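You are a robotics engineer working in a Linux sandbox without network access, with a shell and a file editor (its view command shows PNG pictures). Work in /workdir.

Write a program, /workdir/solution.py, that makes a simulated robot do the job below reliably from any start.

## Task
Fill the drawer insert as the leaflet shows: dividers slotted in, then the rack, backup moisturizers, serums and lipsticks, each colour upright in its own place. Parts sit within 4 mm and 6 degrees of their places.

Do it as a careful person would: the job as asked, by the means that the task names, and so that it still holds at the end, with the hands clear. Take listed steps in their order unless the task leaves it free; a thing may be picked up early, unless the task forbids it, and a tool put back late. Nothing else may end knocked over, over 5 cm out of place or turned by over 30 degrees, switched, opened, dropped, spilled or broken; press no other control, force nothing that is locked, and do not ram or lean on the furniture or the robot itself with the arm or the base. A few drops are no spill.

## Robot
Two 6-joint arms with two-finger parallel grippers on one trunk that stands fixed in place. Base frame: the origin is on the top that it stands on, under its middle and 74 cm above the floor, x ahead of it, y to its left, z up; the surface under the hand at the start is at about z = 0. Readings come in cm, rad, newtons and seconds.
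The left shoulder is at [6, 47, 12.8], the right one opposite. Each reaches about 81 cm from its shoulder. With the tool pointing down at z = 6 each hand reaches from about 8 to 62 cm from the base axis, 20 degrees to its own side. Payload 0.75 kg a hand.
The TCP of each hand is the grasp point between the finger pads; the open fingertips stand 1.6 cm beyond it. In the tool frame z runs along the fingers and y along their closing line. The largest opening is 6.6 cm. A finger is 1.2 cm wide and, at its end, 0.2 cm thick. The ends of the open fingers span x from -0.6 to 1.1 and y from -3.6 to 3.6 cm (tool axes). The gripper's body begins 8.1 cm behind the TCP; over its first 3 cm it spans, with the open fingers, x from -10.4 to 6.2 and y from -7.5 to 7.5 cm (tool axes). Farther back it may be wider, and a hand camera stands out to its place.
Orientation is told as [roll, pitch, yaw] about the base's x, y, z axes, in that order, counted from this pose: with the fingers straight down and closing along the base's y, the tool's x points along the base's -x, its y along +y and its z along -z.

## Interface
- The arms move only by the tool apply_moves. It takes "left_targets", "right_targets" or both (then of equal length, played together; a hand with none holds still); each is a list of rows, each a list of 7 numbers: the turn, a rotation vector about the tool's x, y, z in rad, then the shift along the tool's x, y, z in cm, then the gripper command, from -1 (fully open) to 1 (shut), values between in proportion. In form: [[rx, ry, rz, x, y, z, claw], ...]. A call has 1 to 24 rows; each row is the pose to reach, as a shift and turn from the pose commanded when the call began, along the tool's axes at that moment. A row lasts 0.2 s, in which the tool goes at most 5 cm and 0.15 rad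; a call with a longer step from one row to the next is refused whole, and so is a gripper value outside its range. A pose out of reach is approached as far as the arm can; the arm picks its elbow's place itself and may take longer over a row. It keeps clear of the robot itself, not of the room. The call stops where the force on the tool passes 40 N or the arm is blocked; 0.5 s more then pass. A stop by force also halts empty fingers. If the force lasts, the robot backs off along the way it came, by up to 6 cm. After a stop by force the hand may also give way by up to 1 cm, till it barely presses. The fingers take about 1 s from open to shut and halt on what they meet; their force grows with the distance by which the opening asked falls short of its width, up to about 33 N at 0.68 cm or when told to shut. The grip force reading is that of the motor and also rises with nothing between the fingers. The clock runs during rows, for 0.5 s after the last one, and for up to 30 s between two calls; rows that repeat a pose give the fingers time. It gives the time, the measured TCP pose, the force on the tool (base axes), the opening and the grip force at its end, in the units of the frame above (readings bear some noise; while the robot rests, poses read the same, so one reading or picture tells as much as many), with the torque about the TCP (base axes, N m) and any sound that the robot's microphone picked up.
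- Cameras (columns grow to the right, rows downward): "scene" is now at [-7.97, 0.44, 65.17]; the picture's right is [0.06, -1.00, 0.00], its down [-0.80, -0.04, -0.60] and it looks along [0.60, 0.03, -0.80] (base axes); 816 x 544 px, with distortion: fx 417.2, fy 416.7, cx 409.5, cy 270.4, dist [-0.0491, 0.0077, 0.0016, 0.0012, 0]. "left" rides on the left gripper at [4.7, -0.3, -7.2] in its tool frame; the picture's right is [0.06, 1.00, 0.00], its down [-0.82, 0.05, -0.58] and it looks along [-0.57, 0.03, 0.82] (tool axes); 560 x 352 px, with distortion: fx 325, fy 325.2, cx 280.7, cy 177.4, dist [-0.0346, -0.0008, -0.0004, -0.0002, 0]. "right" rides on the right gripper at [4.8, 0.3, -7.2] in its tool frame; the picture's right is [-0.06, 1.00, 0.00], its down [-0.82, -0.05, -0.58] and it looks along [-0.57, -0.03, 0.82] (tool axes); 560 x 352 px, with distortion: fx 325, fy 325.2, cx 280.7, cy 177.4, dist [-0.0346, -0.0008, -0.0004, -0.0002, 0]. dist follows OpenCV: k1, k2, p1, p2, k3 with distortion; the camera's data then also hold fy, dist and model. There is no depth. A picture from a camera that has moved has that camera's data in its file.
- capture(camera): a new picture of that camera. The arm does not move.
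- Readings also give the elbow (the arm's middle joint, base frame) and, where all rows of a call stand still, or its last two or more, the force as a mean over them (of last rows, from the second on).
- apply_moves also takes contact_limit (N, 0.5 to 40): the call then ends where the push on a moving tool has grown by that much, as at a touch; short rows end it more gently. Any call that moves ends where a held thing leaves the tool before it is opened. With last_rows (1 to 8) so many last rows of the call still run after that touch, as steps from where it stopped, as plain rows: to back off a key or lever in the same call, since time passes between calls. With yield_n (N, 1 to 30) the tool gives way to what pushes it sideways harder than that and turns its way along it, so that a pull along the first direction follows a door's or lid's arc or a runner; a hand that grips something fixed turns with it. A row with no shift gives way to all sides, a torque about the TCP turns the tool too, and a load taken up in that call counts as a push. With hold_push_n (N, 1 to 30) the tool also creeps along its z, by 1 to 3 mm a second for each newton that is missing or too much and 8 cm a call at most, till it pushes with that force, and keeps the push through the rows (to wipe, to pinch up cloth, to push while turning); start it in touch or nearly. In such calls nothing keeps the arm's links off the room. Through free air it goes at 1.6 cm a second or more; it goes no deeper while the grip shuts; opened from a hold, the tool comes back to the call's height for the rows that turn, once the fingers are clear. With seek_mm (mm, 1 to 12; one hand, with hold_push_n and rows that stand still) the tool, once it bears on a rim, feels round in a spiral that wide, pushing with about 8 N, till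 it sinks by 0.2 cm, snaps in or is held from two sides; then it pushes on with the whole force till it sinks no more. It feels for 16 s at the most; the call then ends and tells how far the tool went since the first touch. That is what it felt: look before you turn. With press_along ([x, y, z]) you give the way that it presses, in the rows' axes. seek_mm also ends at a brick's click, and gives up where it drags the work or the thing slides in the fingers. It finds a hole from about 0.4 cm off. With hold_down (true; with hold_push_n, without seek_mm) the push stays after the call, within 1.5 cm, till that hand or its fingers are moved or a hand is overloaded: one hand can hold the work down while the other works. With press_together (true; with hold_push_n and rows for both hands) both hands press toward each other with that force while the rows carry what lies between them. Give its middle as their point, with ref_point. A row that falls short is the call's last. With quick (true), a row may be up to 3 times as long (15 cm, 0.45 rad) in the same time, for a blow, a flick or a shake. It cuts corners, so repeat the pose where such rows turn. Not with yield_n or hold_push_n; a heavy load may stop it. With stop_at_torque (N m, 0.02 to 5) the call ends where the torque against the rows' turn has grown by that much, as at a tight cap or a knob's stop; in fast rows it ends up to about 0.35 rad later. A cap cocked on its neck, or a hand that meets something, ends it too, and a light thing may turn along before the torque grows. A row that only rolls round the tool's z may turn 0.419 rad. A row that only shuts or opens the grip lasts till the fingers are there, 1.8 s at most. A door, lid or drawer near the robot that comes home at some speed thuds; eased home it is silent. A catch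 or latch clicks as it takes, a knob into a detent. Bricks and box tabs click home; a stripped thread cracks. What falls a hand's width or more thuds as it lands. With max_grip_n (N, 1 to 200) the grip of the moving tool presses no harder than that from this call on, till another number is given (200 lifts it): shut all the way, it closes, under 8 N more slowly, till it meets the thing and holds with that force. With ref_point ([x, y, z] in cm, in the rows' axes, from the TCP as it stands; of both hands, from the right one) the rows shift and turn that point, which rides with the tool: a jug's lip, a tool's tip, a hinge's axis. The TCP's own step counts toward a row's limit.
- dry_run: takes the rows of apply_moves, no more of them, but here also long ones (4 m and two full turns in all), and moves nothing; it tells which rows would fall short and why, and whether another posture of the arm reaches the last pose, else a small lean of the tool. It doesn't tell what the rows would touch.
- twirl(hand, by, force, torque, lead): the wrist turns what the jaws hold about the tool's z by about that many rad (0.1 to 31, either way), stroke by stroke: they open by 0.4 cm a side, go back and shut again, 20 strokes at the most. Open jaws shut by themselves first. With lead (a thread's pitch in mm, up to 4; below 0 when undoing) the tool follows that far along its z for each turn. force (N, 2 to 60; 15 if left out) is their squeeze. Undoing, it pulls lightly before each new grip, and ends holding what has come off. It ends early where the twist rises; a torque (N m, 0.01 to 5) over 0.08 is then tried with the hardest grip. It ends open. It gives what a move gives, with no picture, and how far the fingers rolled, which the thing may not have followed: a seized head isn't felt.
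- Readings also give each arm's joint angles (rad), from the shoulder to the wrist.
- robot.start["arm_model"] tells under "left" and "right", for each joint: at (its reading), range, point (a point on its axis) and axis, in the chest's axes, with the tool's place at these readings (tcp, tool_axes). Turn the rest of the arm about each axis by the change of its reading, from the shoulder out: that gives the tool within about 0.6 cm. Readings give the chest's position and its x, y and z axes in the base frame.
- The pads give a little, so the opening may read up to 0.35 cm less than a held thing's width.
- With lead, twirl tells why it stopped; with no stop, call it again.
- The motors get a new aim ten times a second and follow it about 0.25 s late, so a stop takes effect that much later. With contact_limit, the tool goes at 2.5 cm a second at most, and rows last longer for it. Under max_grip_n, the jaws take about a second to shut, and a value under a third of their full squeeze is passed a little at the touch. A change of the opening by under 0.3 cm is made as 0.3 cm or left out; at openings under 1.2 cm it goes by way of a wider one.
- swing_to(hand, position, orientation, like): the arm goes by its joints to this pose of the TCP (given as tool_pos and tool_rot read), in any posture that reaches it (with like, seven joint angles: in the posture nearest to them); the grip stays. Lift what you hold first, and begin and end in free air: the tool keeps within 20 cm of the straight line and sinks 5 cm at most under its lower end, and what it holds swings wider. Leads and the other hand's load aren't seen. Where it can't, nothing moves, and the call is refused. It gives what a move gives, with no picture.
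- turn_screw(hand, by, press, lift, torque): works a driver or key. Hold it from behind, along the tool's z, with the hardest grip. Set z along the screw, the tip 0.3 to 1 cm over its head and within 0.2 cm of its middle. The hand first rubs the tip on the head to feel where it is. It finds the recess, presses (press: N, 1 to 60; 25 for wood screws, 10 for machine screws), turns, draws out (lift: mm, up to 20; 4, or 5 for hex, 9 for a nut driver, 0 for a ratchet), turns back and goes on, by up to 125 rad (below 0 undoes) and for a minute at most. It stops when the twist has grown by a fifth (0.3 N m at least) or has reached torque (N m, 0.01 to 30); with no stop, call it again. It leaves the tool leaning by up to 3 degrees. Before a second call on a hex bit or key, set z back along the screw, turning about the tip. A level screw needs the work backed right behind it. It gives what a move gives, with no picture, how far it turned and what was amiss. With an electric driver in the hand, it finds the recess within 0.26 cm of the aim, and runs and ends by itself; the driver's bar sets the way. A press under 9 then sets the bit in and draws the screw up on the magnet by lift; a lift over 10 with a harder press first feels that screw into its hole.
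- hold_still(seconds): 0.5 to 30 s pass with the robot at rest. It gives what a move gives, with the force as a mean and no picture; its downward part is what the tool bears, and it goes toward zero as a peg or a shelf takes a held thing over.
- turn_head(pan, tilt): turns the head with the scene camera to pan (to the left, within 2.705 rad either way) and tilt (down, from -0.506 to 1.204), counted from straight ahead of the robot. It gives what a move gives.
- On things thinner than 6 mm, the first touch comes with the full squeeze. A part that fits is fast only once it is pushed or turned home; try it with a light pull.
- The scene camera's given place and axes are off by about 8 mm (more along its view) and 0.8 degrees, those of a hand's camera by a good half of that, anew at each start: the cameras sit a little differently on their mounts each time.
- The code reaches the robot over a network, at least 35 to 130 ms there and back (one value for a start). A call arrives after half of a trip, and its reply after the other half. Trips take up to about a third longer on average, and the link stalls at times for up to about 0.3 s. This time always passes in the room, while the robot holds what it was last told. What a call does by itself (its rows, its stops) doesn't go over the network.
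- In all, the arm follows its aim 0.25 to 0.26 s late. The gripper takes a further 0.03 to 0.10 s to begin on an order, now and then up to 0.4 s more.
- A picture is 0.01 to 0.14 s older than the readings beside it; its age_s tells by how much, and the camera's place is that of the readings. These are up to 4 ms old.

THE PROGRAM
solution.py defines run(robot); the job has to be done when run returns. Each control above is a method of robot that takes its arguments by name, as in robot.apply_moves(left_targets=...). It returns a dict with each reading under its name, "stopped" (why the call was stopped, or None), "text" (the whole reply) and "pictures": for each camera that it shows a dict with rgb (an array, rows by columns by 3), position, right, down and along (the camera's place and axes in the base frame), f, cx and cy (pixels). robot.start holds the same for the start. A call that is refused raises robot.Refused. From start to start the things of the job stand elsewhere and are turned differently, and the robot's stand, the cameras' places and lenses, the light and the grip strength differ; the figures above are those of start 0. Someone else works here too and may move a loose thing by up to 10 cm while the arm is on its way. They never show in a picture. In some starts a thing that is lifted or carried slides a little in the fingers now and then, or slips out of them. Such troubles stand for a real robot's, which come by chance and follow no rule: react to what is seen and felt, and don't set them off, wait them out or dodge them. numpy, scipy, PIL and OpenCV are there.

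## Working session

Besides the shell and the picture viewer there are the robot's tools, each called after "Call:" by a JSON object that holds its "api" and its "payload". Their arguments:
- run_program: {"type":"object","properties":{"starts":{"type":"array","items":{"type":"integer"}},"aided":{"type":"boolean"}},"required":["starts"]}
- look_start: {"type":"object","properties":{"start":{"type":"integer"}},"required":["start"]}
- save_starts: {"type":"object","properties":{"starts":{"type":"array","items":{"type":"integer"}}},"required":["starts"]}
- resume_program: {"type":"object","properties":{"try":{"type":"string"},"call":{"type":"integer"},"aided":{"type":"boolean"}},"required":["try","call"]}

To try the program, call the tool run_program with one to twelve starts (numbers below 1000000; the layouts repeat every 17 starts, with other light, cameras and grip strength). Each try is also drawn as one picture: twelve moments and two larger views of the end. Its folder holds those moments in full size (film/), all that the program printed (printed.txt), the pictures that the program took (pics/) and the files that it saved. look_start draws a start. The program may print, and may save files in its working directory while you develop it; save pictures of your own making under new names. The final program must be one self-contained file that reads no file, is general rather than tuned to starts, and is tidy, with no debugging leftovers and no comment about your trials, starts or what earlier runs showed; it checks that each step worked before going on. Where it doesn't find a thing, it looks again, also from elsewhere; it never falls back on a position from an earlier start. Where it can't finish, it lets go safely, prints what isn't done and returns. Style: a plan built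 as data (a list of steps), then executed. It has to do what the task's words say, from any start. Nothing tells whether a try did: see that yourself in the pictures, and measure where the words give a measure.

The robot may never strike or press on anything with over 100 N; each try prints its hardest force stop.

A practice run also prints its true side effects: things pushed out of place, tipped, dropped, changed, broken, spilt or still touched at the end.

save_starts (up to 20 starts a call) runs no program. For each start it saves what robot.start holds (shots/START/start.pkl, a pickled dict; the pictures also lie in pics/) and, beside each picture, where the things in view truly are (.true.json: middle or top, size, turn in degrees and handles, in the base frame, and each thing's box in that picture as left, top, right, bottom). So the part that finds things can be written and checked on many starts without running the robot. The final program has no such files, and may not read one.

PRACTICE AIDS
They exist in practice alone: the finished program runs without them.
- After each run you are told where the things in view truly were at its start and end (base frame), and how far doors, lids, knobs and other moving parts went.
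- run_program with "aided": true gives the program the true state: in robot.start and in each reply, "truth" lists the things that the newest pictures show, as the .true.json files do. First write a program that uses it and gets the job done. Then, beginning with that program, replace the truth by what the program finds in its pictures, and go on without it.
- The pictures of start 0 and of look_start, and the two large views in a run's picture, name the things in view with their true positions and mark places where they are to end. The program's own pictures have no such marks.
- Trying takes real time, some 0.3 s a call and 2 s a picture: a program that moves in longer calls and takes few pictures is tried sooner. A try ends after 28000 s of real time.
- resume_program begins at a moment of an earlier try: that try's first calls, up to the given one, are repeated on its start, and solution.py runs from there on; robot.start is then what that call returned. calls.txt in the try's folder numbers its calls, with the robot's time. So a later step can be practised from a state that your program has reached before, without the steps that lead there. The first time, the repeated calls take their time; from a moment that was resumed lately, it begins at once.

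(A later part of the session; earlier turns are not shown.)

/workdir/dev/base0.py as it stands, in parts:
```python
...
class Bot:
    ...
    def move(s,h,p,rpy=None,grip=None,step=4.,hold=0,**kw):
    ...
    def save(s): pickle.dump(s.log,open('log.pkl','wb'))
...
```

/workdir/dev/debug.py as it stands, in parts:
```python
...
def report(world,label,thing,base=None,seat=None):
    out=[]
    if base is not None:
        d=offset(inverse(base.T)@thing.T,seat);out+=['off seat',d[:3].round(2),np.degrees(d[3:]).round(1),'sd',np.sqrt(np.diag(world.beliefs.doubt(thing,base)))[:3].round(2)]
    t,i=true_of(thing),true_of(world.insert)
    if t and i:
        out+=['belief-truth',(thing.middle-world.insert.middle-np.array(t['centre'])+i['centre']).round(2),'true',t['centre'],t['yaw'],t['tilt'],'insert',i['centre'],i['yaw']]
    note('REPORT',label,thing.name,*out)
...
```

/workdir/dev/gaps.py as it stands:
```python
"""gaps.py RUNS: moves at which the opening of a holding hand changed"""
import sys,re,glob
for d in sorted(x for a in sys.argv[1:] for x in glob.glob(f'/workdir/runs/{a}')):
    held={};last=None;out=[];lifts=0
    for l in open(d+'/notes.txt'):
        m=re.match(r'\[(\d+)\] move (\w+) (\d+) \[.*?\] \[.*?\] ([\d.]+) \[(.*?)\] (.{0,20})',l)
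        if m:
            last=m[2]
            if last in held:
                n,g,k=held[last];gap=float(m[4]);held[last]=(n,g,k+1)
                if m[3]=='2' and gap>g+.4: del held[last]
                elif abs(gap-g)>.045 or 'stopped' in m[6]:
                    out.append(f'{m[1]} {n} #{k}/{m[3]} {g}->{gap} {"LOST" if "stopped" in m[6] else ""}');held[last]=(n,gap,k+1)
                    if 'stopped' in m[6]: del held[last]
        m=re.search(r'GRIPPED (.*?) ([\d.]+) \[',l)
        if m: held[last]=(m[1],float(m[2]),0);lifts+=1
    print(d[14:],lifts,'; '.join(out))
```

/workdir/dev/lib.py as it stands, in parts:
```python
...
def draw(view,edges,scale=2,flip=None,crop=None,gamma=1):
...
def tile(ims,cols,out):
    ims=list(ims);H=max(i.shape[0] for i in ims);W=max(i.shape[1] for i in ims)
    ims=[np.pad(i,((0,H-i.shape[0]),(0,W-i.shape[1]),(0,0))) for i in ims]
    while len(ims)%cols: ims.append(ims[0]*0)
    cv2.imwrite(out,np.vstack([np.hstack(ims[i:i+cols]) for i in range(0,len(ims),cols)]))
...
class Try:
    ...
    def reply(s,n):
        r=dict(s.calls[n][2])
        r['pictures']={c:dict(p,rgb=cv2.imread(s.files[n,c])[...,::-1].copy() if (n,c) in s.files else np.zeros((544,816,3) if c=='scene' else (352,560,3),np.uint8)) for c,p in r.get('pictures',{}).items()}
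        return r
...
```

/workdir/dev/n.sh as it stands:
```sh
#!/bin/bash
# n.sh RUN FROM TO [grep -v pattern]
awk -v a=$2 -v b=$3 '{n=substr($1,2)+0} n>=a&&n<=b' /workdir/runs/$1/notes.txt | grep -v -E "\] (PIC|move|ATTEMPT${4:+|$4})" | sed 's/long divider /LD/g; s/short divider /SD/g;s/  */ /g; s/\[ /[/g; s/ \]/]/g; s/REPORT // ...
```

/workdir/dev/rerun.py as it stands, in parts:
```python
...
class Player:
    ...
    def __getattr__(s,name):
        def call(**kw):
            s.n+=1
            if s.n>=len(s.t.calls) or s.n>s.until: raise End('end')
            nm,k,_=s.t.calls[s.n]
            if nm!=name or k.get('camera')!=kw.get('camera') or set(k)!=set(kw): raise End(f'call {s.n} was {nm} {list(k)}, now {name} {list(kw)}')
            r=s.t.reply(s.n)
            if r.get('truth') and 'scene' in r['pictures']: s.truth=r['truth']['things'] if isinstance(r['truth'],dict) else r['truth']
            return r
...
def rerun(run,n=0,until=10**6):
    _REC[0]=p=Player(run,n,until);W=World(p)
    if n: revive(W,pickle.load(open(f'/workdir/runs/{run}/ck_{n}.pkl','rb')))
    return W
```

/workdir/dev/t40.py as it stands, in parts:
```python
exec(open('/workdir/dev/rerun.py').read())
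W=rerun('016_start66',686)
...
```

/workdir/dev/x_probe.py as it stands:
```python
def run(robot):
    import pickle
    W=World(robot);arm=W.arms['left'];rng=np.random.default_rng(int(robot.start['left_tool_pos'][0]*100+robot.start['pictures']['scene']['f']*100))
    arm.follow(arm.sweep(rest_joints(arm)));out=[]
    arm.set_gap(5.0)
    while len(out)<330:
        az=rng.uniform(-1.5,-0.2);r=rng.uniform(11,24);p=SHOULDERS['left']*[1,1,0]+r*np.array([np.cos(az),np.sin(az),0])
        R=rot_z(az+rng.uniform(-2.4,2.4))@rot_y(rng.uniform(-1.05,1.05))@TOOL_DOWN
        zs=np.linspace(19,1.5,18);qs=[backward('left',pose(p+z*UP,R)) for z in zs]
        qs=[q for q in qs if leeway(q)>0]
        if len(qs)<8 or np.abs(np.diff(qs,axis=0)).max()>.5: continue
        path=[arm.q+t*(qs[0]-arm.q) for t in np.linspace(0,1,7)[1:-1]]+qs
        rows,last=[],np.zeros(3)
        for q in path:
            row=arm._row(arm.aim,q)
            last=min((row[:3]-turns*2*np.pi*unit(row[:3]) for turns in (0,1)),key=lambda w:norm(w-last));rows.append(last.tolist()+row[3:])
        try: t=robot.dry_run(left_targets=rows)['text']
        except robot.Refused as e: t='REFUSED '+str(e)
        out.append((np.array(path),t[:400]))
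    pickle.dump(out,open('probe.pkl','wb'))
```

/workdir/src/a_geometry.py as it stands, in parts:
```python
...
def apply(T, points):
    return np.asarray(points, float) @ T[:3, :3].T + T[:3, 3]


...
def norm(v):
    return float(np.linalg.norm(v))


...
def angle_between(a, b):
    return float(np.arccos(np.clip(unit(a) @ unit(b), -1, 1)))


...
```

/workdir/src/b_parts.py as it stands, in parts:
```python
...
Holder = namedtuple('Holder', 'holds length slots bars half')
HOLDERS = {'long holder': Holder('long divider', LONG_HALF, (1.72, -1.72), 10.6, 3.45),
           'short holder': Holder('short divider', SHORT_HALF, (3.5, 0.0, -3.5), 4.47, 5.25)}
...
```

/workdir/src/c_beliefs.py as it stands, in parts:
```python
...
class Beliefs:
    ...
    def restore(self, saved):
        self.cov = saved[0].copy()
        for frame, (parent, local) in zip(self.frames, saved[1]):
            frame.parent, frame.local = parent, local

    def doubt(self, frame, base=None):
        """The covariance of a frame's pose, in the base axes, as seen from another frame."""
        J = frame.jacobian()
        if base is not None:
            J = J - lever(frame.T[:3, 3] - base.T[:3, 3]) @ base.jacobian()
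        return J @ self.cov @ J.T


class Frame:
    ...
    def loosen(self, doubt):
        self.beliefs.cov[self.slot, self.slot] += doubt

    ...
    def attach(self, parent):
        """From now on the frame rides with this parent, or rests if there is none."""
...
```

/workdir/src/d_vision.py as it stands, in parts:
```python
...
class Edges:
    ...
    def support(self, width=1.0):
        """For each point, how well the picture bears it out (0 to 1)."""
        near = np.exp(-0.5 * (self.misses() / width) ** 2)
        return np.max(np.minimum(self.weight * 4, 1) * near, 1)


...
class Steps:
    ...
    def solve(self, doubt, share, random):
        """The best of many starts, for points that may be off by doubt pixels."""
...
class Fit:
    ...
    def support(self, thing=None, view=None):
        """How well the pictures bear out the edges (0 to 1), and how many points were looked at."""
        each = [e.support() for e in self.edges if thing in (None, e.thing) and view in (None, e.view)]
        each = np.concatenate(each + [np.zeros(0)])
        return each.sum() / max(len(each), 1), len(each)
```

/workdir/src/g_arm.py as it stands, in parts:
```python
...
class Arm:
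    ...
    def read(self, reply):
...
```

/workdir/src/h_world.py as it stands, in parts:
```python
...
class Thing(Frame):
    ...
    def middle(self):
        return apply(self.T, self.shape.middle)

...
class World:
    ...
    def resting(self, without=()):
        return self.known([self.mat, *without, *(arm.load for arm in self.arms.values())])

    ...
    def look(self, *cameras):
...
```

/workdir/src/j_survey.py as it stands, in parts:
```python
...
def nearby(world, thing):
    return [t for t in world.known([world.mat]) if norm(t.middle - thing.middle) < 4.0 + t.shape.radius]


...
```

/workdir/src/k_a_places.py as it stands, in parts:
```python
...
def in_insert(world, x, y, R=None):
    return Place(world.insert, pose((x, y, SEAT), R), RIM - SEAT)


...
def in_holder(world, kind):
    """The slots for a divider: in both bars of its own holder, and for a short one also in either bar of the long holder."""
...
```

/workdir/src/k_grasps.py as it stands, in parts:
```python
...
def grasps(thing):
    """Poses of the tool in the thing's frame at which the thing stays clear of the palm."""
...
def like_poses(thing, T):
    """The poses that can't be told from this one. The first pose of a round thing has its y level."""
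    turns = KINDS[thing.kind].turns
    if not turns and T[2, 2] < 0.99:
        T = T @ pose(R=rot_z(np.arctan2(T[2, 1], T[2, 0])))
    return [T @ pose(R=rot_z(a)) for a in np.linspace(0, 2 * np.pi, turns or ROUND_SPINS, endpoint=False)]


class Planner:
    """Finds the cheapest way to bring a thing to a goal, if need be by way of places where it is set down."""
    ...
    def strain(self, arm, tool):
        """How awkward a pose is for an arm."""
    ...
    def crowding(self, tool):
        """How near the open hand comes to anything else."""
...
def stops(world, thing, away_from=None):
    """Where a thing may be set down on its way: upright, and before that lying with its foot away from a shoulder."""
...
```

```bash
cd /workdir; export OMP_NUM_THREADS=1; rm runs/019_start83/pics; bash dev/n.sh 019_start83 262 292 'SETTLE|DRY' | grep -E "POST|WATCH"; cat > dev/t43.py <<'E'
exec(open('/workdir/dev/rerun.py').read())
W=rerun('019_start83',157)
t=_REC[0].t
r=[c[2] for c in t.calls[:319] if 'left_tool_pos' in c[2]][-1]
for a in W.arms.values(): a.read(r)
class R:
    start=t.reply(0)
    def capture(s,camera):
        f={'left':'358_left','right':'359_right','scene':'360_scene'}[camera]
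        p=dict([c[2]['pictures'][camera] for c in t.calls[:319] if camera in c[2].get('pictures',{})][-1])
        p['rgb']=cv2.imread(f'runs/021_start83/pics/{f}.png')[...,::-1].copy();return {'pictures':{camera:p}}
W.robot=R()
th=W.things['short divider 2'];h=W.things['long holder']
pl=min(in_holder(W,'short divider'),key=lambda p:norm(p.at(0)[:3,3]-[21.4,-10,.8])+(p.at(0)[1,0]>0))
th.put(pl.at(0.0));th.attach(W.arms['right'].tool);W.arms['right'].load=th
print(h.T[:3,3],np.sqrt(np.diag(W.beliefs.doubt(h))))
views=W.look('right','left','scene');b=W.beliefs.save();V=[]
for d in (9*SLID,SLIPPED):
    W.beliefs.restore(b);th.loosen(d);fit=W.fit(views,nearby(W,th));report(W,'x',th,h,pl.seat);print([fit.support(th,v) for v in views],[x.name for x in nearby(W,th)])
    crops=[(190,80,400,256),(170,130,380,306),(410,270,620,446)]
    V.extend(draw(v,fit.edges,3,crop=c) for v,c in zip(views,crops))
tile(V,3,'v/a.png')
E
python3 dev/t43.py 2>&1 | tail
```

```text
[266] POST now .394 .035
[266] POST [.203 .224 .233 .243 .273 .286 .353]
[271] WATCH SD2 .75(327)/.48(91)/.76(30) all .70 moved 4.583
[271] WATCH SD2 .77(329)/.49(88)/.77(29) all .71 moved 4.459
[278] WATCH SD2 .76(330)/.45(89)/.77(31) all .70 moved 5.291
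[278] WATCH SD2 .76(329)/.44(90)/.76(31) all .70 moved 5.047
[283] WATCH SD2 .73(327)/.51(80)/.71(33) all .70 moved 1.956
[283] WATCH SD2 .74(329)/.53(83)/.73(33) all .70 moved 1.99
[287] WATCH SD2 .75(328)/.43(81)/.69(29) all .70 moved 3.161
[287] WATCH SD2 .75(328)/.42(80)/.69(29) all .69 moved 2.709
[291] WATCH SD2 .77(329)/.40(83)/.68(27) all .69 moved 2.022
[291] WATCH SD2 .77(330)/.41(83)/.68(27) all .70 moved 1.268
[23.145  0.623  0.84 ] [0.296 0.207 0.019 0.001 0.003 0.005]
[157] REPORT x short divider 2 off seat [-0.23  0.04  0.35] [ 0.7 -2.5 -1.1] sd [0.02 0.04 0.03]
[(np.float64(0.8007123125909038), 321), (np.float64(0.48389197732735323), 79), (np.float64(0.6730692360013572), 32)] ['insert', 'long holder', 'short divider 2', 'red lipstick']
[157] REPORT x short divider 2 off seat [-0.24  0.04  0.36] [ 0.7 -2.6 -1. ] sd [0.02 0.04 0.03]
[(np.float64(0.797240478426049), 322), (np.float64(0.4598536902861436), 82), (np.float64(0.6185031562458334), 30)] ['insert', 'long holder', 'short divider 2', 'red lipstick']
```

View /workdir/v/a.png

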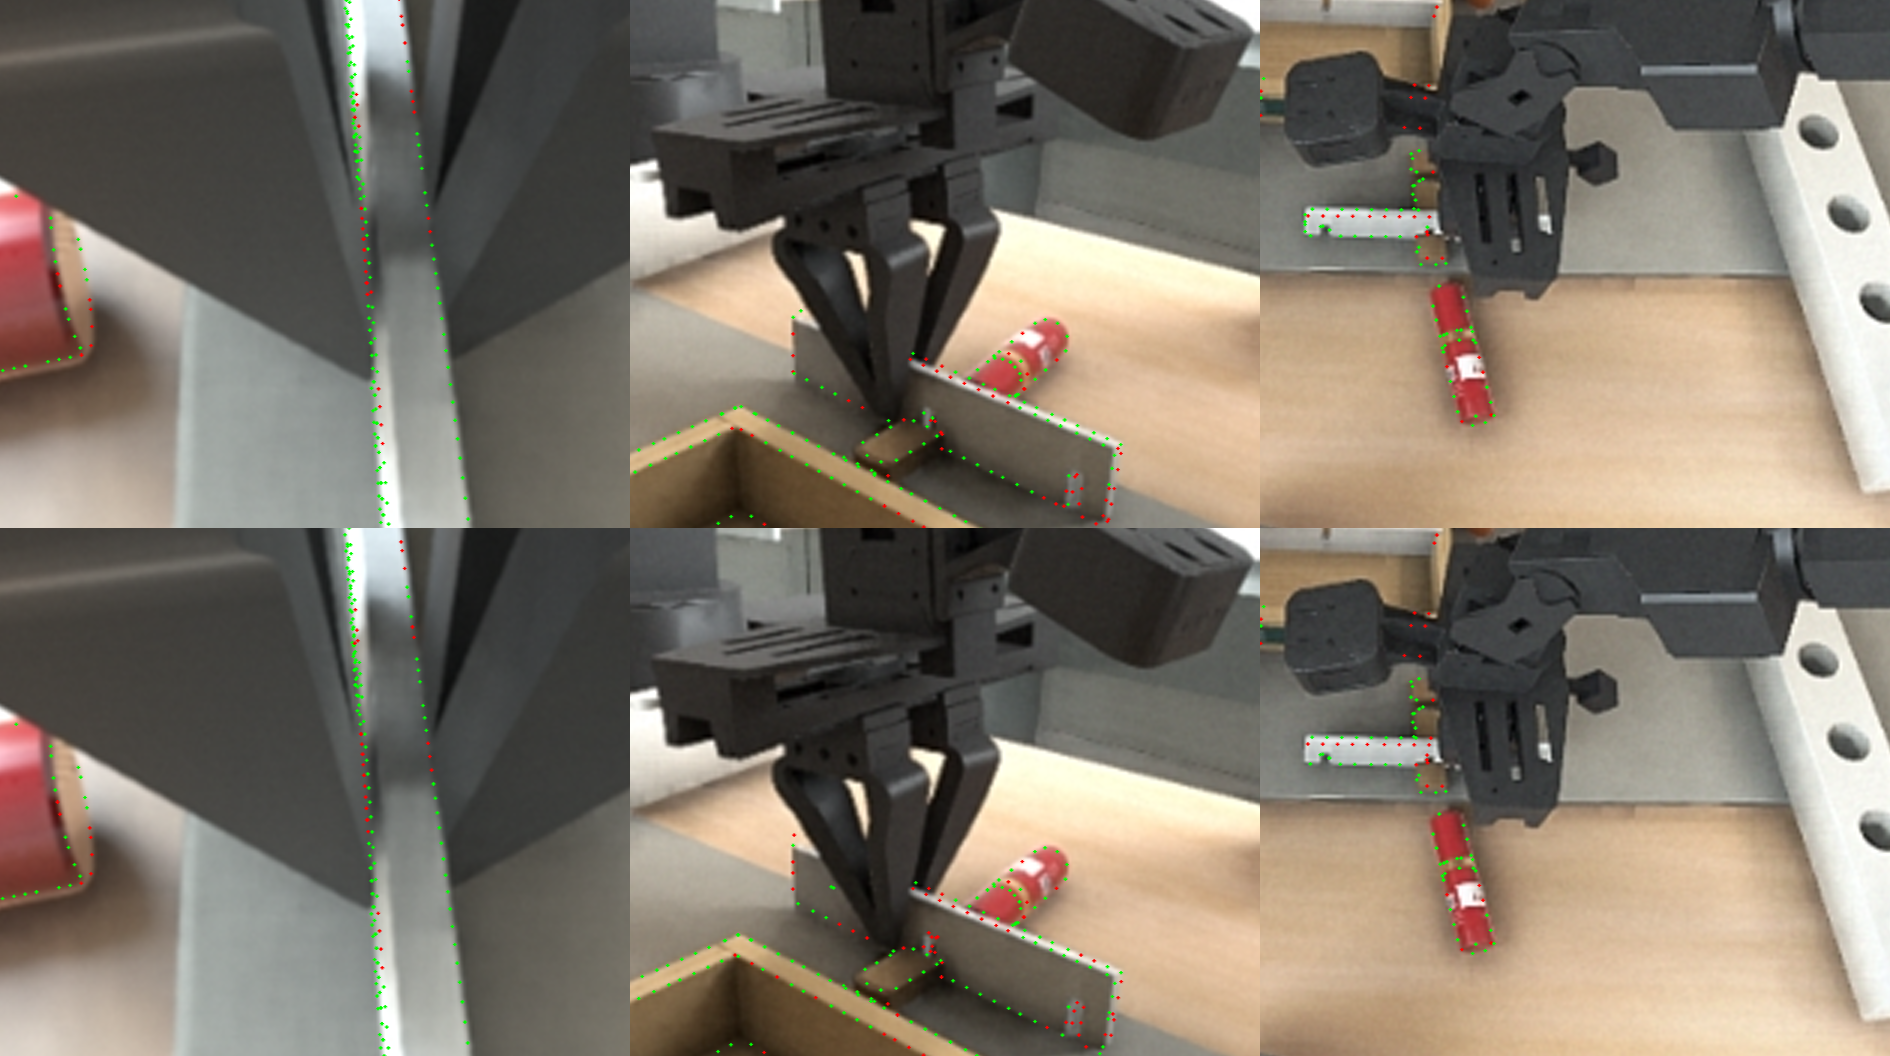

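```bash
cd /workdir; cat runs/019_start67/printed.txt | uniq -c | head; grep -n "CHECKPOINT yellow serum" runs/019_start67/notes.txt | head -3; n=$(grep "CHECKPOINT yellow serum" runs/019_start67/notes.txt | head -1 | tr -d '[]' | cut -d' ' -f1); awk -v a=$n '{n=substr($1,2)+0} n>=a&&n<=a+400' runs/019_start67/notes.txt | grep DRY | cut -c1-260 | sed 's/^\[[0-9]*\] //' | sed 's/[0-9.]\+/N/g' | sort | uniq -c | sort -rn | head; awk -v a=$n '{n=substr($1,2)+0} n>=a&&n<=a+400' runs/019_start67/notes.txt | grep -v "DRY" | cut -c1-200 | head -20;  awk -v a=$n '{n=substr($1,2)+0} n>=a&&n<=a+400' runs/019_start67/notes.txt | grep "would meet" | head -8 | cut -c1-330
```

```text
      1 missing []
     24 yellow serum: neither hand can get at the yellow serum
      1 Not done: yellow serum
1755:[1108] CHECKPOINT yellow serum cpu 269.333
1903:[1251] CHECKPOINT yellow serum cpu 278.751
2050:[1393] CHECKPOINT yellow serum cpu 288.037
    151 DRY left every row is in reach
     67 DRY right right hand would fall short: row N, N, N, N, N, N, N, N, N (row N: the arm would meet the other arm; short by N cm and N rad; another posture of the arm reaches the last pose)
     49 DRY right right hand would fall short: row N, N, N, N, N, N (row N: the arm would meet the other arm; short by N cm and N rad; another posture of the arm reaches the last pose)
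     26 DRY right right hand would fall short: row N, N, N, N, N, N, N (row N: the arm would meet the other arm; short by N cm and N rad; another posture of the arm reaches the last pose)
     18 DRY right right hand would fall short: row N, N, N, N, N (row N: the arm would meet the other arm; short by N cm and N rad; another posture of the arm reaches the last pose)
     17 DRY right right hand would fall short: row N, N, N, N, N, N, N, N, N, N (row N: the arm would meet the other arm; short by N cm and N rad; another posture of the arm reaches the last pose)
      9 DRY right right hand would fall short: row N, N, N, N, N, N, N, N (row N: the arm would meet the other arm; short by N cm and N rad; another posture of the arm reaches the last pose)
      9 DRY left left hand would fall short: row N, N, N, N (row N: the arm would meet the robot's body; short by N cm and N rad; no clear posture reaches the last pose from here; it does with the tool turned by [-N, N, -N] rad about the base 
      9 DRY left left hand would fall short: row N, N, N, N (row N: the arm would meet the robot's body; short by N cm and N rad; no clear posture reaches the last pose from here)
      8 DRY right right hand would fall short: row N, N, N, N, N, N, N, N, N (row N: the arm would meet the other arm; short by N cm and N rad; no clear posture reaches the last pose from here; it does with the tool turned by [N, N, N] rad a
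[1108] PIC scene -
[1108] WATCH teal serum 0.50(139)/0.61(61)/0.00(0) all 0.53 moved 1.752
[1108] WATCH teal serum 0.52(139)/0.61(61)/0.00(0) all 0.53 moved 1.794
[1108] REPORT left teal serum off seat [-0.06 -0.03 -0.02] [-0.  -0.1  0. ] sd [0.03 0.03 0.02]
[1108] CHECKPOINT yellow serum cpu 269.333
[1109] move left 6 [-1.274  0.718  0.911  0.913  1.232  1.775] [-1.275  0.747  0.917  0.914  1.228  1.775] 6.59 [ 1.8 -6.9 -6.8] None
[1156] MOVE yellow serum inf None
[1205] MOVE yellow serum inf None
[1251] MOVE yellow serum inf None
[1251] TROUBLE neither hand can get at the yellow serum
[1251] CHECKPOINT yellow serum cpu 278.751
[1298] MOVE yellow serum inf None
[1347] MOVE yellow serum inf None
[1393] MOVE yellow serum inf None
[1393] TROUBLE neither hand can get at the yellow serum
[1393] CHECKPOINT yellow serum cpu 288.037
[1440] MOVE yellow serum inf None
[1489] MOVE yellow serum inf None
[1114] DRY right right hand would fall short: row 3, 4, 5, 6, 7, 8, 9, 10, 11 (row 3: the arm would meet the other arm; short by 0.3 cm and 0.035 rad; another posture of the arm reaches the last pose)
[1115] DRY right right hand would fall short: row 4, 5, 6, 7, 8, 9, 10, 11, 12 (row 4: the arm would meet the other arm; short by 3.1 cm and 0.297 rad; another posture of the arm reaches the last pose)
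[1116] DRY right right hand would fall short: row 4, 5, 6, 7, 8, 9, 10, 11 (row 4: the arm would meet the other arm; short by 3.7 cm and 0.332 rad; another posture of the arm reaches the last pose)
[1117] DRY right right hand would fall short: row 4, 5, 6, 7, 8, 9, 10, 11, 12 (row 4: the arm would meet the other arm; short by 2.7 cm and 0.279 rad; another posture of the arm reaches the last pose)
[1118] DRY right right hand would fall short: row 4, 5, 6, 7, 8, 9, 10, 11, 12, 13 (row 4: the arm would meet the other arm; short by 1.1 cm and 0.14 rad; another posture of the arm reaches the last pose)
[1119] DRY right right hand would fall short: row 3, 4, 5, 6, 7, 8, 9 (row 3: the arm would meet the other arm; short by 0.5 cm and 0.035 rad; another posture of the arm reaches the last pose)
[1123] DRY left left hand would fall short: row 5, 6, 7 (row 5: the arm would meet the robot's body; short by 6.6 cm and 0.0 rad; another posture of the arm reaches the last pose)
[1124] DRY left left hand would fall short: row 4, 5, 6, 7 (row 4: the arm would meet the robot's body; short by 2.5 cm and 0.017 rad; no clear posture reaches the last pose from here; it does with the tool turned by [-0.105, 0.192, -0.122] rad about the base axes)
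```

```bash
cd /workdir; cat runs/019_start58/printed.txt | uniq -c | head -20; n=$(grep "CHECKPOINT brown serum" runs/019_start58/notes.txt | head -1 | tr -d '[]' | cut -d' ' -f1); echo $n; awk -v a=$n '{n=substr($1,2)+0} n>=a&&n<=a+400' runs/019_start58/notes.txt | grep DRY | cut -c1-260 | sed 's/^\[[0-9]*\] //' | sed 's/[0-9.]\+/N/g' | sort | uniq -c | sort -rn | head; grep -E "MOVE brown serum" runs/019_start58/notes.txt | cut -c1-200 | tail -8; cat dev/x_probe2.py; cat dev/x_probe.py
```

```text
      1 missing []
      1 short divider: the short divider 2 does not go in
      2 short divider: the short divider 2 has shifted too far in the fingers
     12 brown serum: neither hand can get at the brown serum
      1 brown serum: the left arm was stopped: stopped in row 5 (left hand): the held thing left the tool; the commanded pose is now the measured one
      1 The insert is filled.
1525
    161 DRY left every row is in reach
    151 DRY right every row is in reach
     33 DRY left left hand would fall short: row N, N, N, N, N, N (row N: the arm would meet the other arm; short by N cm and N rad; another posture of the arm reaches the last pose)
     11 DRY left left hand would fall short: row N, N, N, N, N, N, N, N, N, N, N, N (row N: the arm would meet the other arm; short by N cm and N rad; no clear posture reaches the last pose from here)
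     11 DRY left left hand would fall short: row N, N, N, N, N, N, N, N, N, N, N (row N: the arm would meet the other arm; short by N cm and N rad; another posture of the arm reaches the last pose)
     11 DRY left left hand would fall short: row N, N, N, N, N, N, N (row N: the arm would meet the other arm; short by N cm and N rad; no clear posture reaches the last pose from here; it does with the tool turned by [-N, N, -N] rad about the
     11 DRY left left hand would fall short: row N, N, N, N, N, N, N (row N: the arm would meet the other arm; short by N cm and N rad; another posture of the arm reaches the last pose)
     11 DRY left left hand would fall short: row N, N, N, N, N, N (row N: the arm would meet the other arm; short by N cm and N rad; no clear posture reaches the last pose from here; it does with the tool turned by [-N, N, -N] rad about the bas
[2774] MOVE brown serum inf None
[2809] MOVE brown serum inf None
[3093] MOVE brown serum 20.886 ('left', array([0.614, 0.   , 1.002]), array([17.461,  6.293,  1.79 ]))
[3164] MOVE brown serum 12.96 ('left', array([-0.466,  0.   ,  4.993]), array([13.  , -8.5 , -0.07]))
[3206] MOVE brown serum 4.432 ('left', array([0.384, 0.   , 5.031]), array([39.484, 17.813,  1.777]))
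[3298] MOVE brown serum 19.978 ('right', array([0.614, 0.   , 1.002]), array([ 14.461, -11.293,   1.79 ]))
[3382] MOVE brown serum 14.26 ('right', array([-0.466,  0.   ,  4.993]), array([16.  ,  2.  , -0.07]))
[3421] MOVE brown serum 4.358 ('left', array([0.54, 0.  , 4.95]), array([39.482, 17.811,  1.777]))
C=[('spot 4.1 lean 118 xup -0.5 roll -0.0 cost 1.7+8.7', [-0.7198, -0.1346, 2.581, -0.2939, 1.1243, 2.7874]), ('spot 4.1 lean 125 xup -0.6 roll -0.0 cost 2.2+8.7', [-0.6656, -0.036, 2.5322, -0.3219, 1.2007, 2.8589]), ('spot 4.1 lean 132 xup -0.7 roll -0.0 cost 2.9+8.4', [-0.6228, 0.0636, 2.4835, -0.3416, 1.2771, 2.9148]), ('spot 4.1 lean 118 xup 0.5 roll 0.0 cost 0.7+8.4', [-0.6983, -0.103, 2.5659, -0.2832, 1.1052, -0.3355]), ('spot 4.1 lean 125 xup 0.6 roll 0.0 cost 1.1+8.3', [-0.6483, -0.0037, 2.517, -0.3118, 1.1804, -0.2671]), ('spot 2.8 lean 118 xup -0.5 roll -0.0 cost 1.7+3.7', [-0.6866, -0.1024, 2.5445, -0.2778, 1.1345, 2.8089]), ('spot 2.8 lean 125 xup -0.6 roll -0.0 cost 2.3+3.8', [-0.6374, -0.006, 2.4932, -0.3047, 1.2147, 2.8734]), ('spot 2.8 lean 110 xup 0.3 roll 0.0 cost 0.4+3.6', [-0.7338, -0.1802, 2.5872, -0.2225, 1.0267, -0.4095]), ('spot 2.8 lean 118 xup 0.5 roll 0.0 cost 0.7+3.7', [-0.667, -0.0714, 2.5285, -0.2677, 1.1163, -0.3158]), ('spot 2.8 lean 125 xup 0.6 roll 0.0 cost 1.1+3.7', [-0.6216, 0.0255, 2.4772, -0.2952, 1.1953, -0.254]), ('spot 1.6 lean 110 xup -0.3 roll -0.0 cost 1.3+2.3', [-0.7246, -0.1784, 2.5713, -0.2211, 1.0491, 2.7373]), ('spot 1.6 lean 118 xup -0.5 roll -0.0 cost 1.8+2.2', [-0.6588, -0.0728, 2.5098, -0.264, 1.1445, 2.8266]), ('spot 1.6 lean 125 xup -0.6 roll -0.0 cost 2.3+2.3', [-0.6136, 0.0216, 2.4563, -0.2901, 1.2281, 2.8855]), ('spot 1.6 lean 110 xup 0.3 roll 0.0 cost 0.4+2.1', [-0.7017, -0.1491, 2.5545, -0.2113, 1.0332, -0.3852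]), ('spot 1.6 lean 118 xup 0.5 roll 0.0 cost 0.7+2.2', [-0.6407, -0.0424, 2.4929, -0.2545, 1.1271, -0.2997]), ('spot 1.6 lean 125 xup 0.6 roll 0.0 cost 1.1+2.2', [-0.5989, 0.0524, 2.4397, -0.2811, 1.2095, -0.2432])]

def run(robot):
    W=World(robot);arm=W.arms['left'];arm.follow(arm.sweep(rest_joints(arm)));o=[]
    for n,q in C:
        q=np.array(q);ok=arm.can_follow(arm.sweep(raised(arm, q, TALLEST))[::3] + [raised(arm, q, LIFT), q + RUN_UP, q]);o.append(f'{n} {ok}')
    open('probe.txt','w').write('\n'.join(o))
def run(robot):
    import pickle
    W=World(robot);arm=W.arms['left'];rng=np.random.default_rng(int(robot.start['left_tool_pos'][0]*100+robot.start['pictures']['scene']['f']*100))
    arm.follow(arm.sweep(rest_joints(arm)));out=[]
    arm.set_gap(5.0)
    while len(out)<330:
        az=rng.uniform(-1.5,-0.2);r=rng.uniform(11,24);p=SHOULDERS['left']*[1,1,0]+r*np.array([np.cos(az),np.sin(az),0])
        R=rot_z(az+rng.uniform(-2.4,2.4))@rot_y(rng.uniform(-1.05,1.05))@TOOL_DOWN
        zs=np.linspace(19,1.5,18);qs=[backward('left',pose(p+z*UP,R)) for z in zs]
        qs=[q for q in qs if leeway(q)>0]
        if len(qs)<8 or np.abs(np.diff(qs,axis=0)).max()>.5: continue
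        path=[arm.q+t*(qs[0]-arm.q) for t in np.linspace(0,1,7)[1:-1]]+qs
        rows,last=[],np.zeros(3)
        for q in path:
            row=arm._row(arm.aim,q)
            last=min((row[:3]-turns*2*np.pi*unit(row[:3]) for turns in (0,1)),key=lambda w:norm(w-last));rows.append(last.tolist()+row[3:])
        try: t=robot.dry_run(left_targets=rows)['text']
        except robot.Refused as e: t='REFUSED '+str(e)
        out.append((np.array(path),t[:400]))
    pickle.dump(out,open('probe.pkl','wb'))
```

```bash
cd /workdir; export OMP_NUM_THREADS=1; cat > dev/t44.py <<'E'
exec(open('/workdir/dev/rerun.py').read())
import re
def cands(run,n,name):
    W=rerun(run,n);th=W.things[name];P=Planner(W,th);out=[]
    print(run,name,th.middle,'axis',th.T[:3,2],'wall',W.wall,[ (t.name,t.middle.round(1)) for t in W.resting([th]) if norm(t.middle-th.middle)<15])
    for arm,k in P.keys:
        G=P.grasps[k]
        for like in like_poses(th,th.T):
            tool=like@G;s=P.strain(arm,tool)
            if s<np.inf:
                c=P.crowding(tool)
                if c<np.inf: out.append((s+c,arm.side,round(np.degrees(np.arctan2(G[0,2],-G[2,2]))),round(apply(G,TIP[:3,3])[2],1),round(np.degrees(angle_between(tool[:3,2],-UP))),arm.solve(tool)))
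    for o in sorted(out,key=lambda o:o[0])[:12]: print('  %.1f'%o[0],*o[1:])
    return W,out
if __name__=='__main__':
    cands('019_start67',1108,'yellow serum');cands('019_start58',1525,'brown serum');cands('016_start66',686,'teal serum')
E
python3 dev/t44.py; awk '{n=substr($1,2)+0} n>=1108&&n<=1156' runs/019_start67/notes.txt | grep "would meet the robot" | cut -c1-250;  awk '{n=substr($1,2)+0} n>=1525&&n<=1570' runs/019_start58/notes.txt | grep "would meet the robot" | cut -c1-250
```

```text
019_start67 yellow serum [20.346 55.589  1.802] axis [0.012 1.    0.001] wall 63.53296148667929 [('brown serum', array([19.4, 42.6,  5.3]))]
  3.3 left -90 4.1 0 [ 0.488 -0.399  2.709  0.009  0.794  2.153]
  9.5 left 110 2.0 20 [-0.071 -0.447  2.792  0.474  0.829 -1.863]
019_start58 brown serum [14.142 35.929  1.789] axis [-1.    -0.018  0.   ] wall 63.7684430005098 []
  3.0 left -110 2.0 20 [-0.546 -0.159  2.563 -0.162  1.08  -0.416]
  3.8 left -125 2.2 35 [-0.448  0.047  2.446 -0.225  1.255 -0.284]
  3.9 left 110 2.0 20 [-0.582 -0.19   2.579 -0.157  1.091  2.687]
  5.0 left 125 2.2 35 [-0.473  0.014  2.462 -0.223  1.267  2.832]
  11.2 left -110 4.3 20 [-0.608 -0.221  2.626 -0.183  1.07  -0.463]
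  11.5 left -125 4.5 35 [-0.491 -0.006  2.518 -0.252  1.229 -0.304]
  12.0 left 110 4.3 20 [-0.649 -0.253  2.639 -0.18   1.083  2.635]
  12.7 left 125 4.5 35 [-0.519 -0.04   2.532 -0.251  1.243  2.808]
016_start66 teal serum [12.07  34.223  1.79 ] axis [-0.994  0.108  0.   ] wall 58.61561355187923 []
  2.7 left -110 2.0 20 [-0.707 -0.154  2.56  -0.213  1.032 -0.389]
  3.5 left -125 2.2 35 [-0.603  0.048  2.446 -0.283  1.207 -0.245]
  3.8 left 110 2.0 20 [-0.73  -0.184  2.577 -0.223  1.048  2.733]
  4.8 left 125 2.2 35 [-0.617  0.017  2.463 -0.292  1.226  2.884]
  9.4 left -125 4.5 35 [-0.648 -0.004  2.517 -0.312  1.18  -0.267]
  10.9 left 125 4.5 35 [-0.666 -0.036  2.532 -0.322  1.201  2.859]
[1123] DRY left left hand would fall short: row 5, 6, 7 (row 5: the arm would meet the robot's body; short by 6.6 cm and 0.0 rad; another posture of the arm reaches the last pose)
[1124] DRY left left hand would fall short: row 4, 5, 6, 7 (row 4: the arm would meet the robot's body; short by 2.5 cm and 0.017 rad; no clear posture reaches the last pose from here; it does with the tool turned by [-0.105, 0.192, -0.122] rad about
[1125] DRY left left hand would fall short: row 4, 5, 6, 7 (row 4: the arm would meet the robot's body; short by 4.4 cm and 0.0 rad; no clear posture reaches the last pose from here)
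[1155] DRY left left hand would fall short: row 11, 12 (row 11: the arm would meet the robot's body; short by 3.0 cm and 0.017 rad; no clear posture reaches the last pose from here; it does with the tool turned by [-0.157, 0.209, 0.0] rad about the b
[1156] DRY left left hand would fall short: row 17, 18, 19 (row 17: the arm would meet the robot's body; short by 1.8 cm and 0.0 rad; no clear posture reaches the last pose from here; it does with the tool turned by [0.052, 0.489, 0.175] rad about th
```

```bash
cd /workdir; export OMP_NUM_THREADS=1; cat > dev/t45.py <<'E'
exec(open('/workdir/dev/rerun.py').read())
Arm.can_follow=lambda *a:True
W=rerun('019_start58',1525);th=W.things['brown serum'];P=Planner(W,th)
print([(t.name,t.middle.round(0)) for t in W.resting() if t.middle[0]<33])
goal=in_insert(W,SERUM_ROW,CELLS[0]);on=[(0,goal)]
for g in stops(W,th):
    for s in g:
        c=[round(c+P.move(s.at(0),p).cost,1) for c,p in on]
        print(apply(s.at(0),th.shape.middle),s.at(0)[:3,2],'to',P.move(th.T,s).cost,'on',c)
    on+=[(P.move(s.at(0),goal).cost,s) for s in g]
E
python3 dev/t45.py
```

```text
[('long holder', array([24.,  5.,  1.])), ('brown serum', array([14., 36.,  2.])), ('red lipstick', array([17., -2.,  4.])), ('orange lipstick', array([ 27., -13.,   5.])), ('purple lipstick', array([ 30., -29.,   5.])), ('black lipstick', array([ 16., -29.,   1.]))]
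[16.     6.5    4.465] [0. 0. 1.] to inf on [np.float64(4.3)]
[ 13.    -10.      4.465] [0. 0. 1.] to inf on [np.float64(4.5)]
[13.    18.5    4.465] [0. 0. 1.] to inf on [np.float64(4.3)]
[14.5   9.5   1.79] [-0.322  0.947  0.   ] to 7.354327796283063 on [inf, np.float64(inf), np.float64(inf), np.float64(inf)]
[ 14.5  -11.5    1.79] [-0.322  0.947  0.   ] to inf on [np.float64(14.6), np.float64(16.3), np.float64(17.1), np.float64(16.0)]
[13.    6.5   1.79] [-0.322 -0.947  0.   ] to 7.9476249035089435 on [inf, np.float64(inf), np.float64(inf), np.float64(inf)]
[ 13.   -14.5    1.79] [-0.322 -0.947  0.   ] to 8.322989794293735 on [inf, np.float64(inf), np.float64(inf), np.float64(inf)]
```

```bash
cd /workdir; python3 dev/gaps.py "01[0-9]_*" | cut -c1-400; bash dev/n.sh 019_start55 395 440 'SETTLE|DRY' | head -30; awk '{n=substr($1,2)+0} n>=400&&n<=408' runs/019_start55/notes.txt | grep move | cut -c1-220
```

```text
010_start1 2 
010_start19 2 
010_start2 1 
011_start3 0 
012_start0 1 
012_start19 3 
012_start20 4 
012_start26 1 
013_start0 1 
013_start19 7 
013_start20 16 
013_start26 1 
013_start5 8 
014_start5 0 
015_start34 17 
015_start37 21 
015_start39 25 
015_start42 21 
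015_start45 23 797 red lipstick #0/5 1.76->0.0 LOST
015_start49 6 
016_start51 22 
016_start52 21 
016_start59 22 
016_start61 23 
016_start62 22 
016_start66 22 
017_start51 0 
017_start66 0 
018_start66 0 
019_start53 24 654 rack #1/24 4.64->0.0 LOST; 1191 brown serum #0/5 3.52->1.95 LOST; 1229 brown serum #1/10 3.55->0.0 LOST
019_start54 21 
019_start55 5 402 short divider 3 #0/5 0.32->0.4 ; 404 short divider 3 #1/23 0.4->0.0 LOST; 849 short divider 3 #5/11 0.32->0.49 ; 861 short divider 3 #14/5 0.49->0.43 
019_start56 3 
019_start57 22 
019_start58 29 3219 brown serum #0/5 3.54->1.0 LOST
019_start60 21 
019_start63 24 
019_start64 21 
019_start65 21 
019_start67 20 
019_start83 3 
[398] WATCH SD3 .84(297)/.80(24) all .79 moved 1.841
[398] WATCH SD3 .88(299)/.79(26) all .81 moved 2.469
[398] hover SD3
[400] REACHED [-.049 -.122 .166 -.005 . -.002]
[401] GRIPPED SD3 .32 [-.011 -.13 -.017 -.007 .001 .003]
[404] TROUBLE the left arm was stopped: stopped in row 21 (left hand): the held thing left the tool; the commanded pose is now the measured one
[404] CHECKPOINT SDcpu 103.461
[411] WATCH SD3 .12(184)/.10(129) all .11 moved 3.807
[411] WATCH SD3 .10(183)/.14(128) all .11 moved 3.251
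[413] SEARCH SD3 True [46.41 .295 3.158] tilt 4 sup .57 [68. 63. 10. -35. -63.]
[420] WATCH SD3 .75(73)/.46(80)/.41(24) all .16 moved 2.909
[420] WATCH SD3 .75(76)/.43(84)/.45(24) all .16 moved 3.756
[420] SEARCH WAY SD3 [65.8 73.3]
[400] move left 5 [-1.321  0.915  0.745  0.007  1.433  0.204] [-1.322  0.918  0.722  0.016  1.45   0.206] 1.77 [-0.4 -1.1  3.8] None
[401] move left 2 [-1.321  0.915  0.745  0.007  1.433  0.204] [-1.321  0.918  0.728  0.015  1.443  0.202] 0.32 [ 2.6 -8.3  6.1] None
[402] move left 5 [-1.32   0.911  0.588  0.006  1.582  0.209] [-1.321  0.911  0.594  0.014  1.581  0.208] 0.4 [-6.  23.1 -4.5] None
[404] move left 23 [-0.873  0.616  1.136  0.001  1.316 -0.912] [-0.87   0.606  1.096 -0.004  1.362 -0.903] 0.0 [-2.4  2.8 -1.6] stopped in row 21 (left hand): the held thing left the tool; the commanded pose is now the m
[405] move left 2 [-0.87   0.606  1.096 -0.004  1.362 -0.903] [-0.87   0.607  1.095 -0.001  1.363 -0.904] 6.6 [ 3.3 -3.1  2.4] None
[407] move left 8 [-0.886  0.605  0.693 -0.11   1.902 -0.712] [-0.883  0.595  0.704 -0.107  1.894 -0.718] 6.6 [-7.6  9.1 -6.1] None
```

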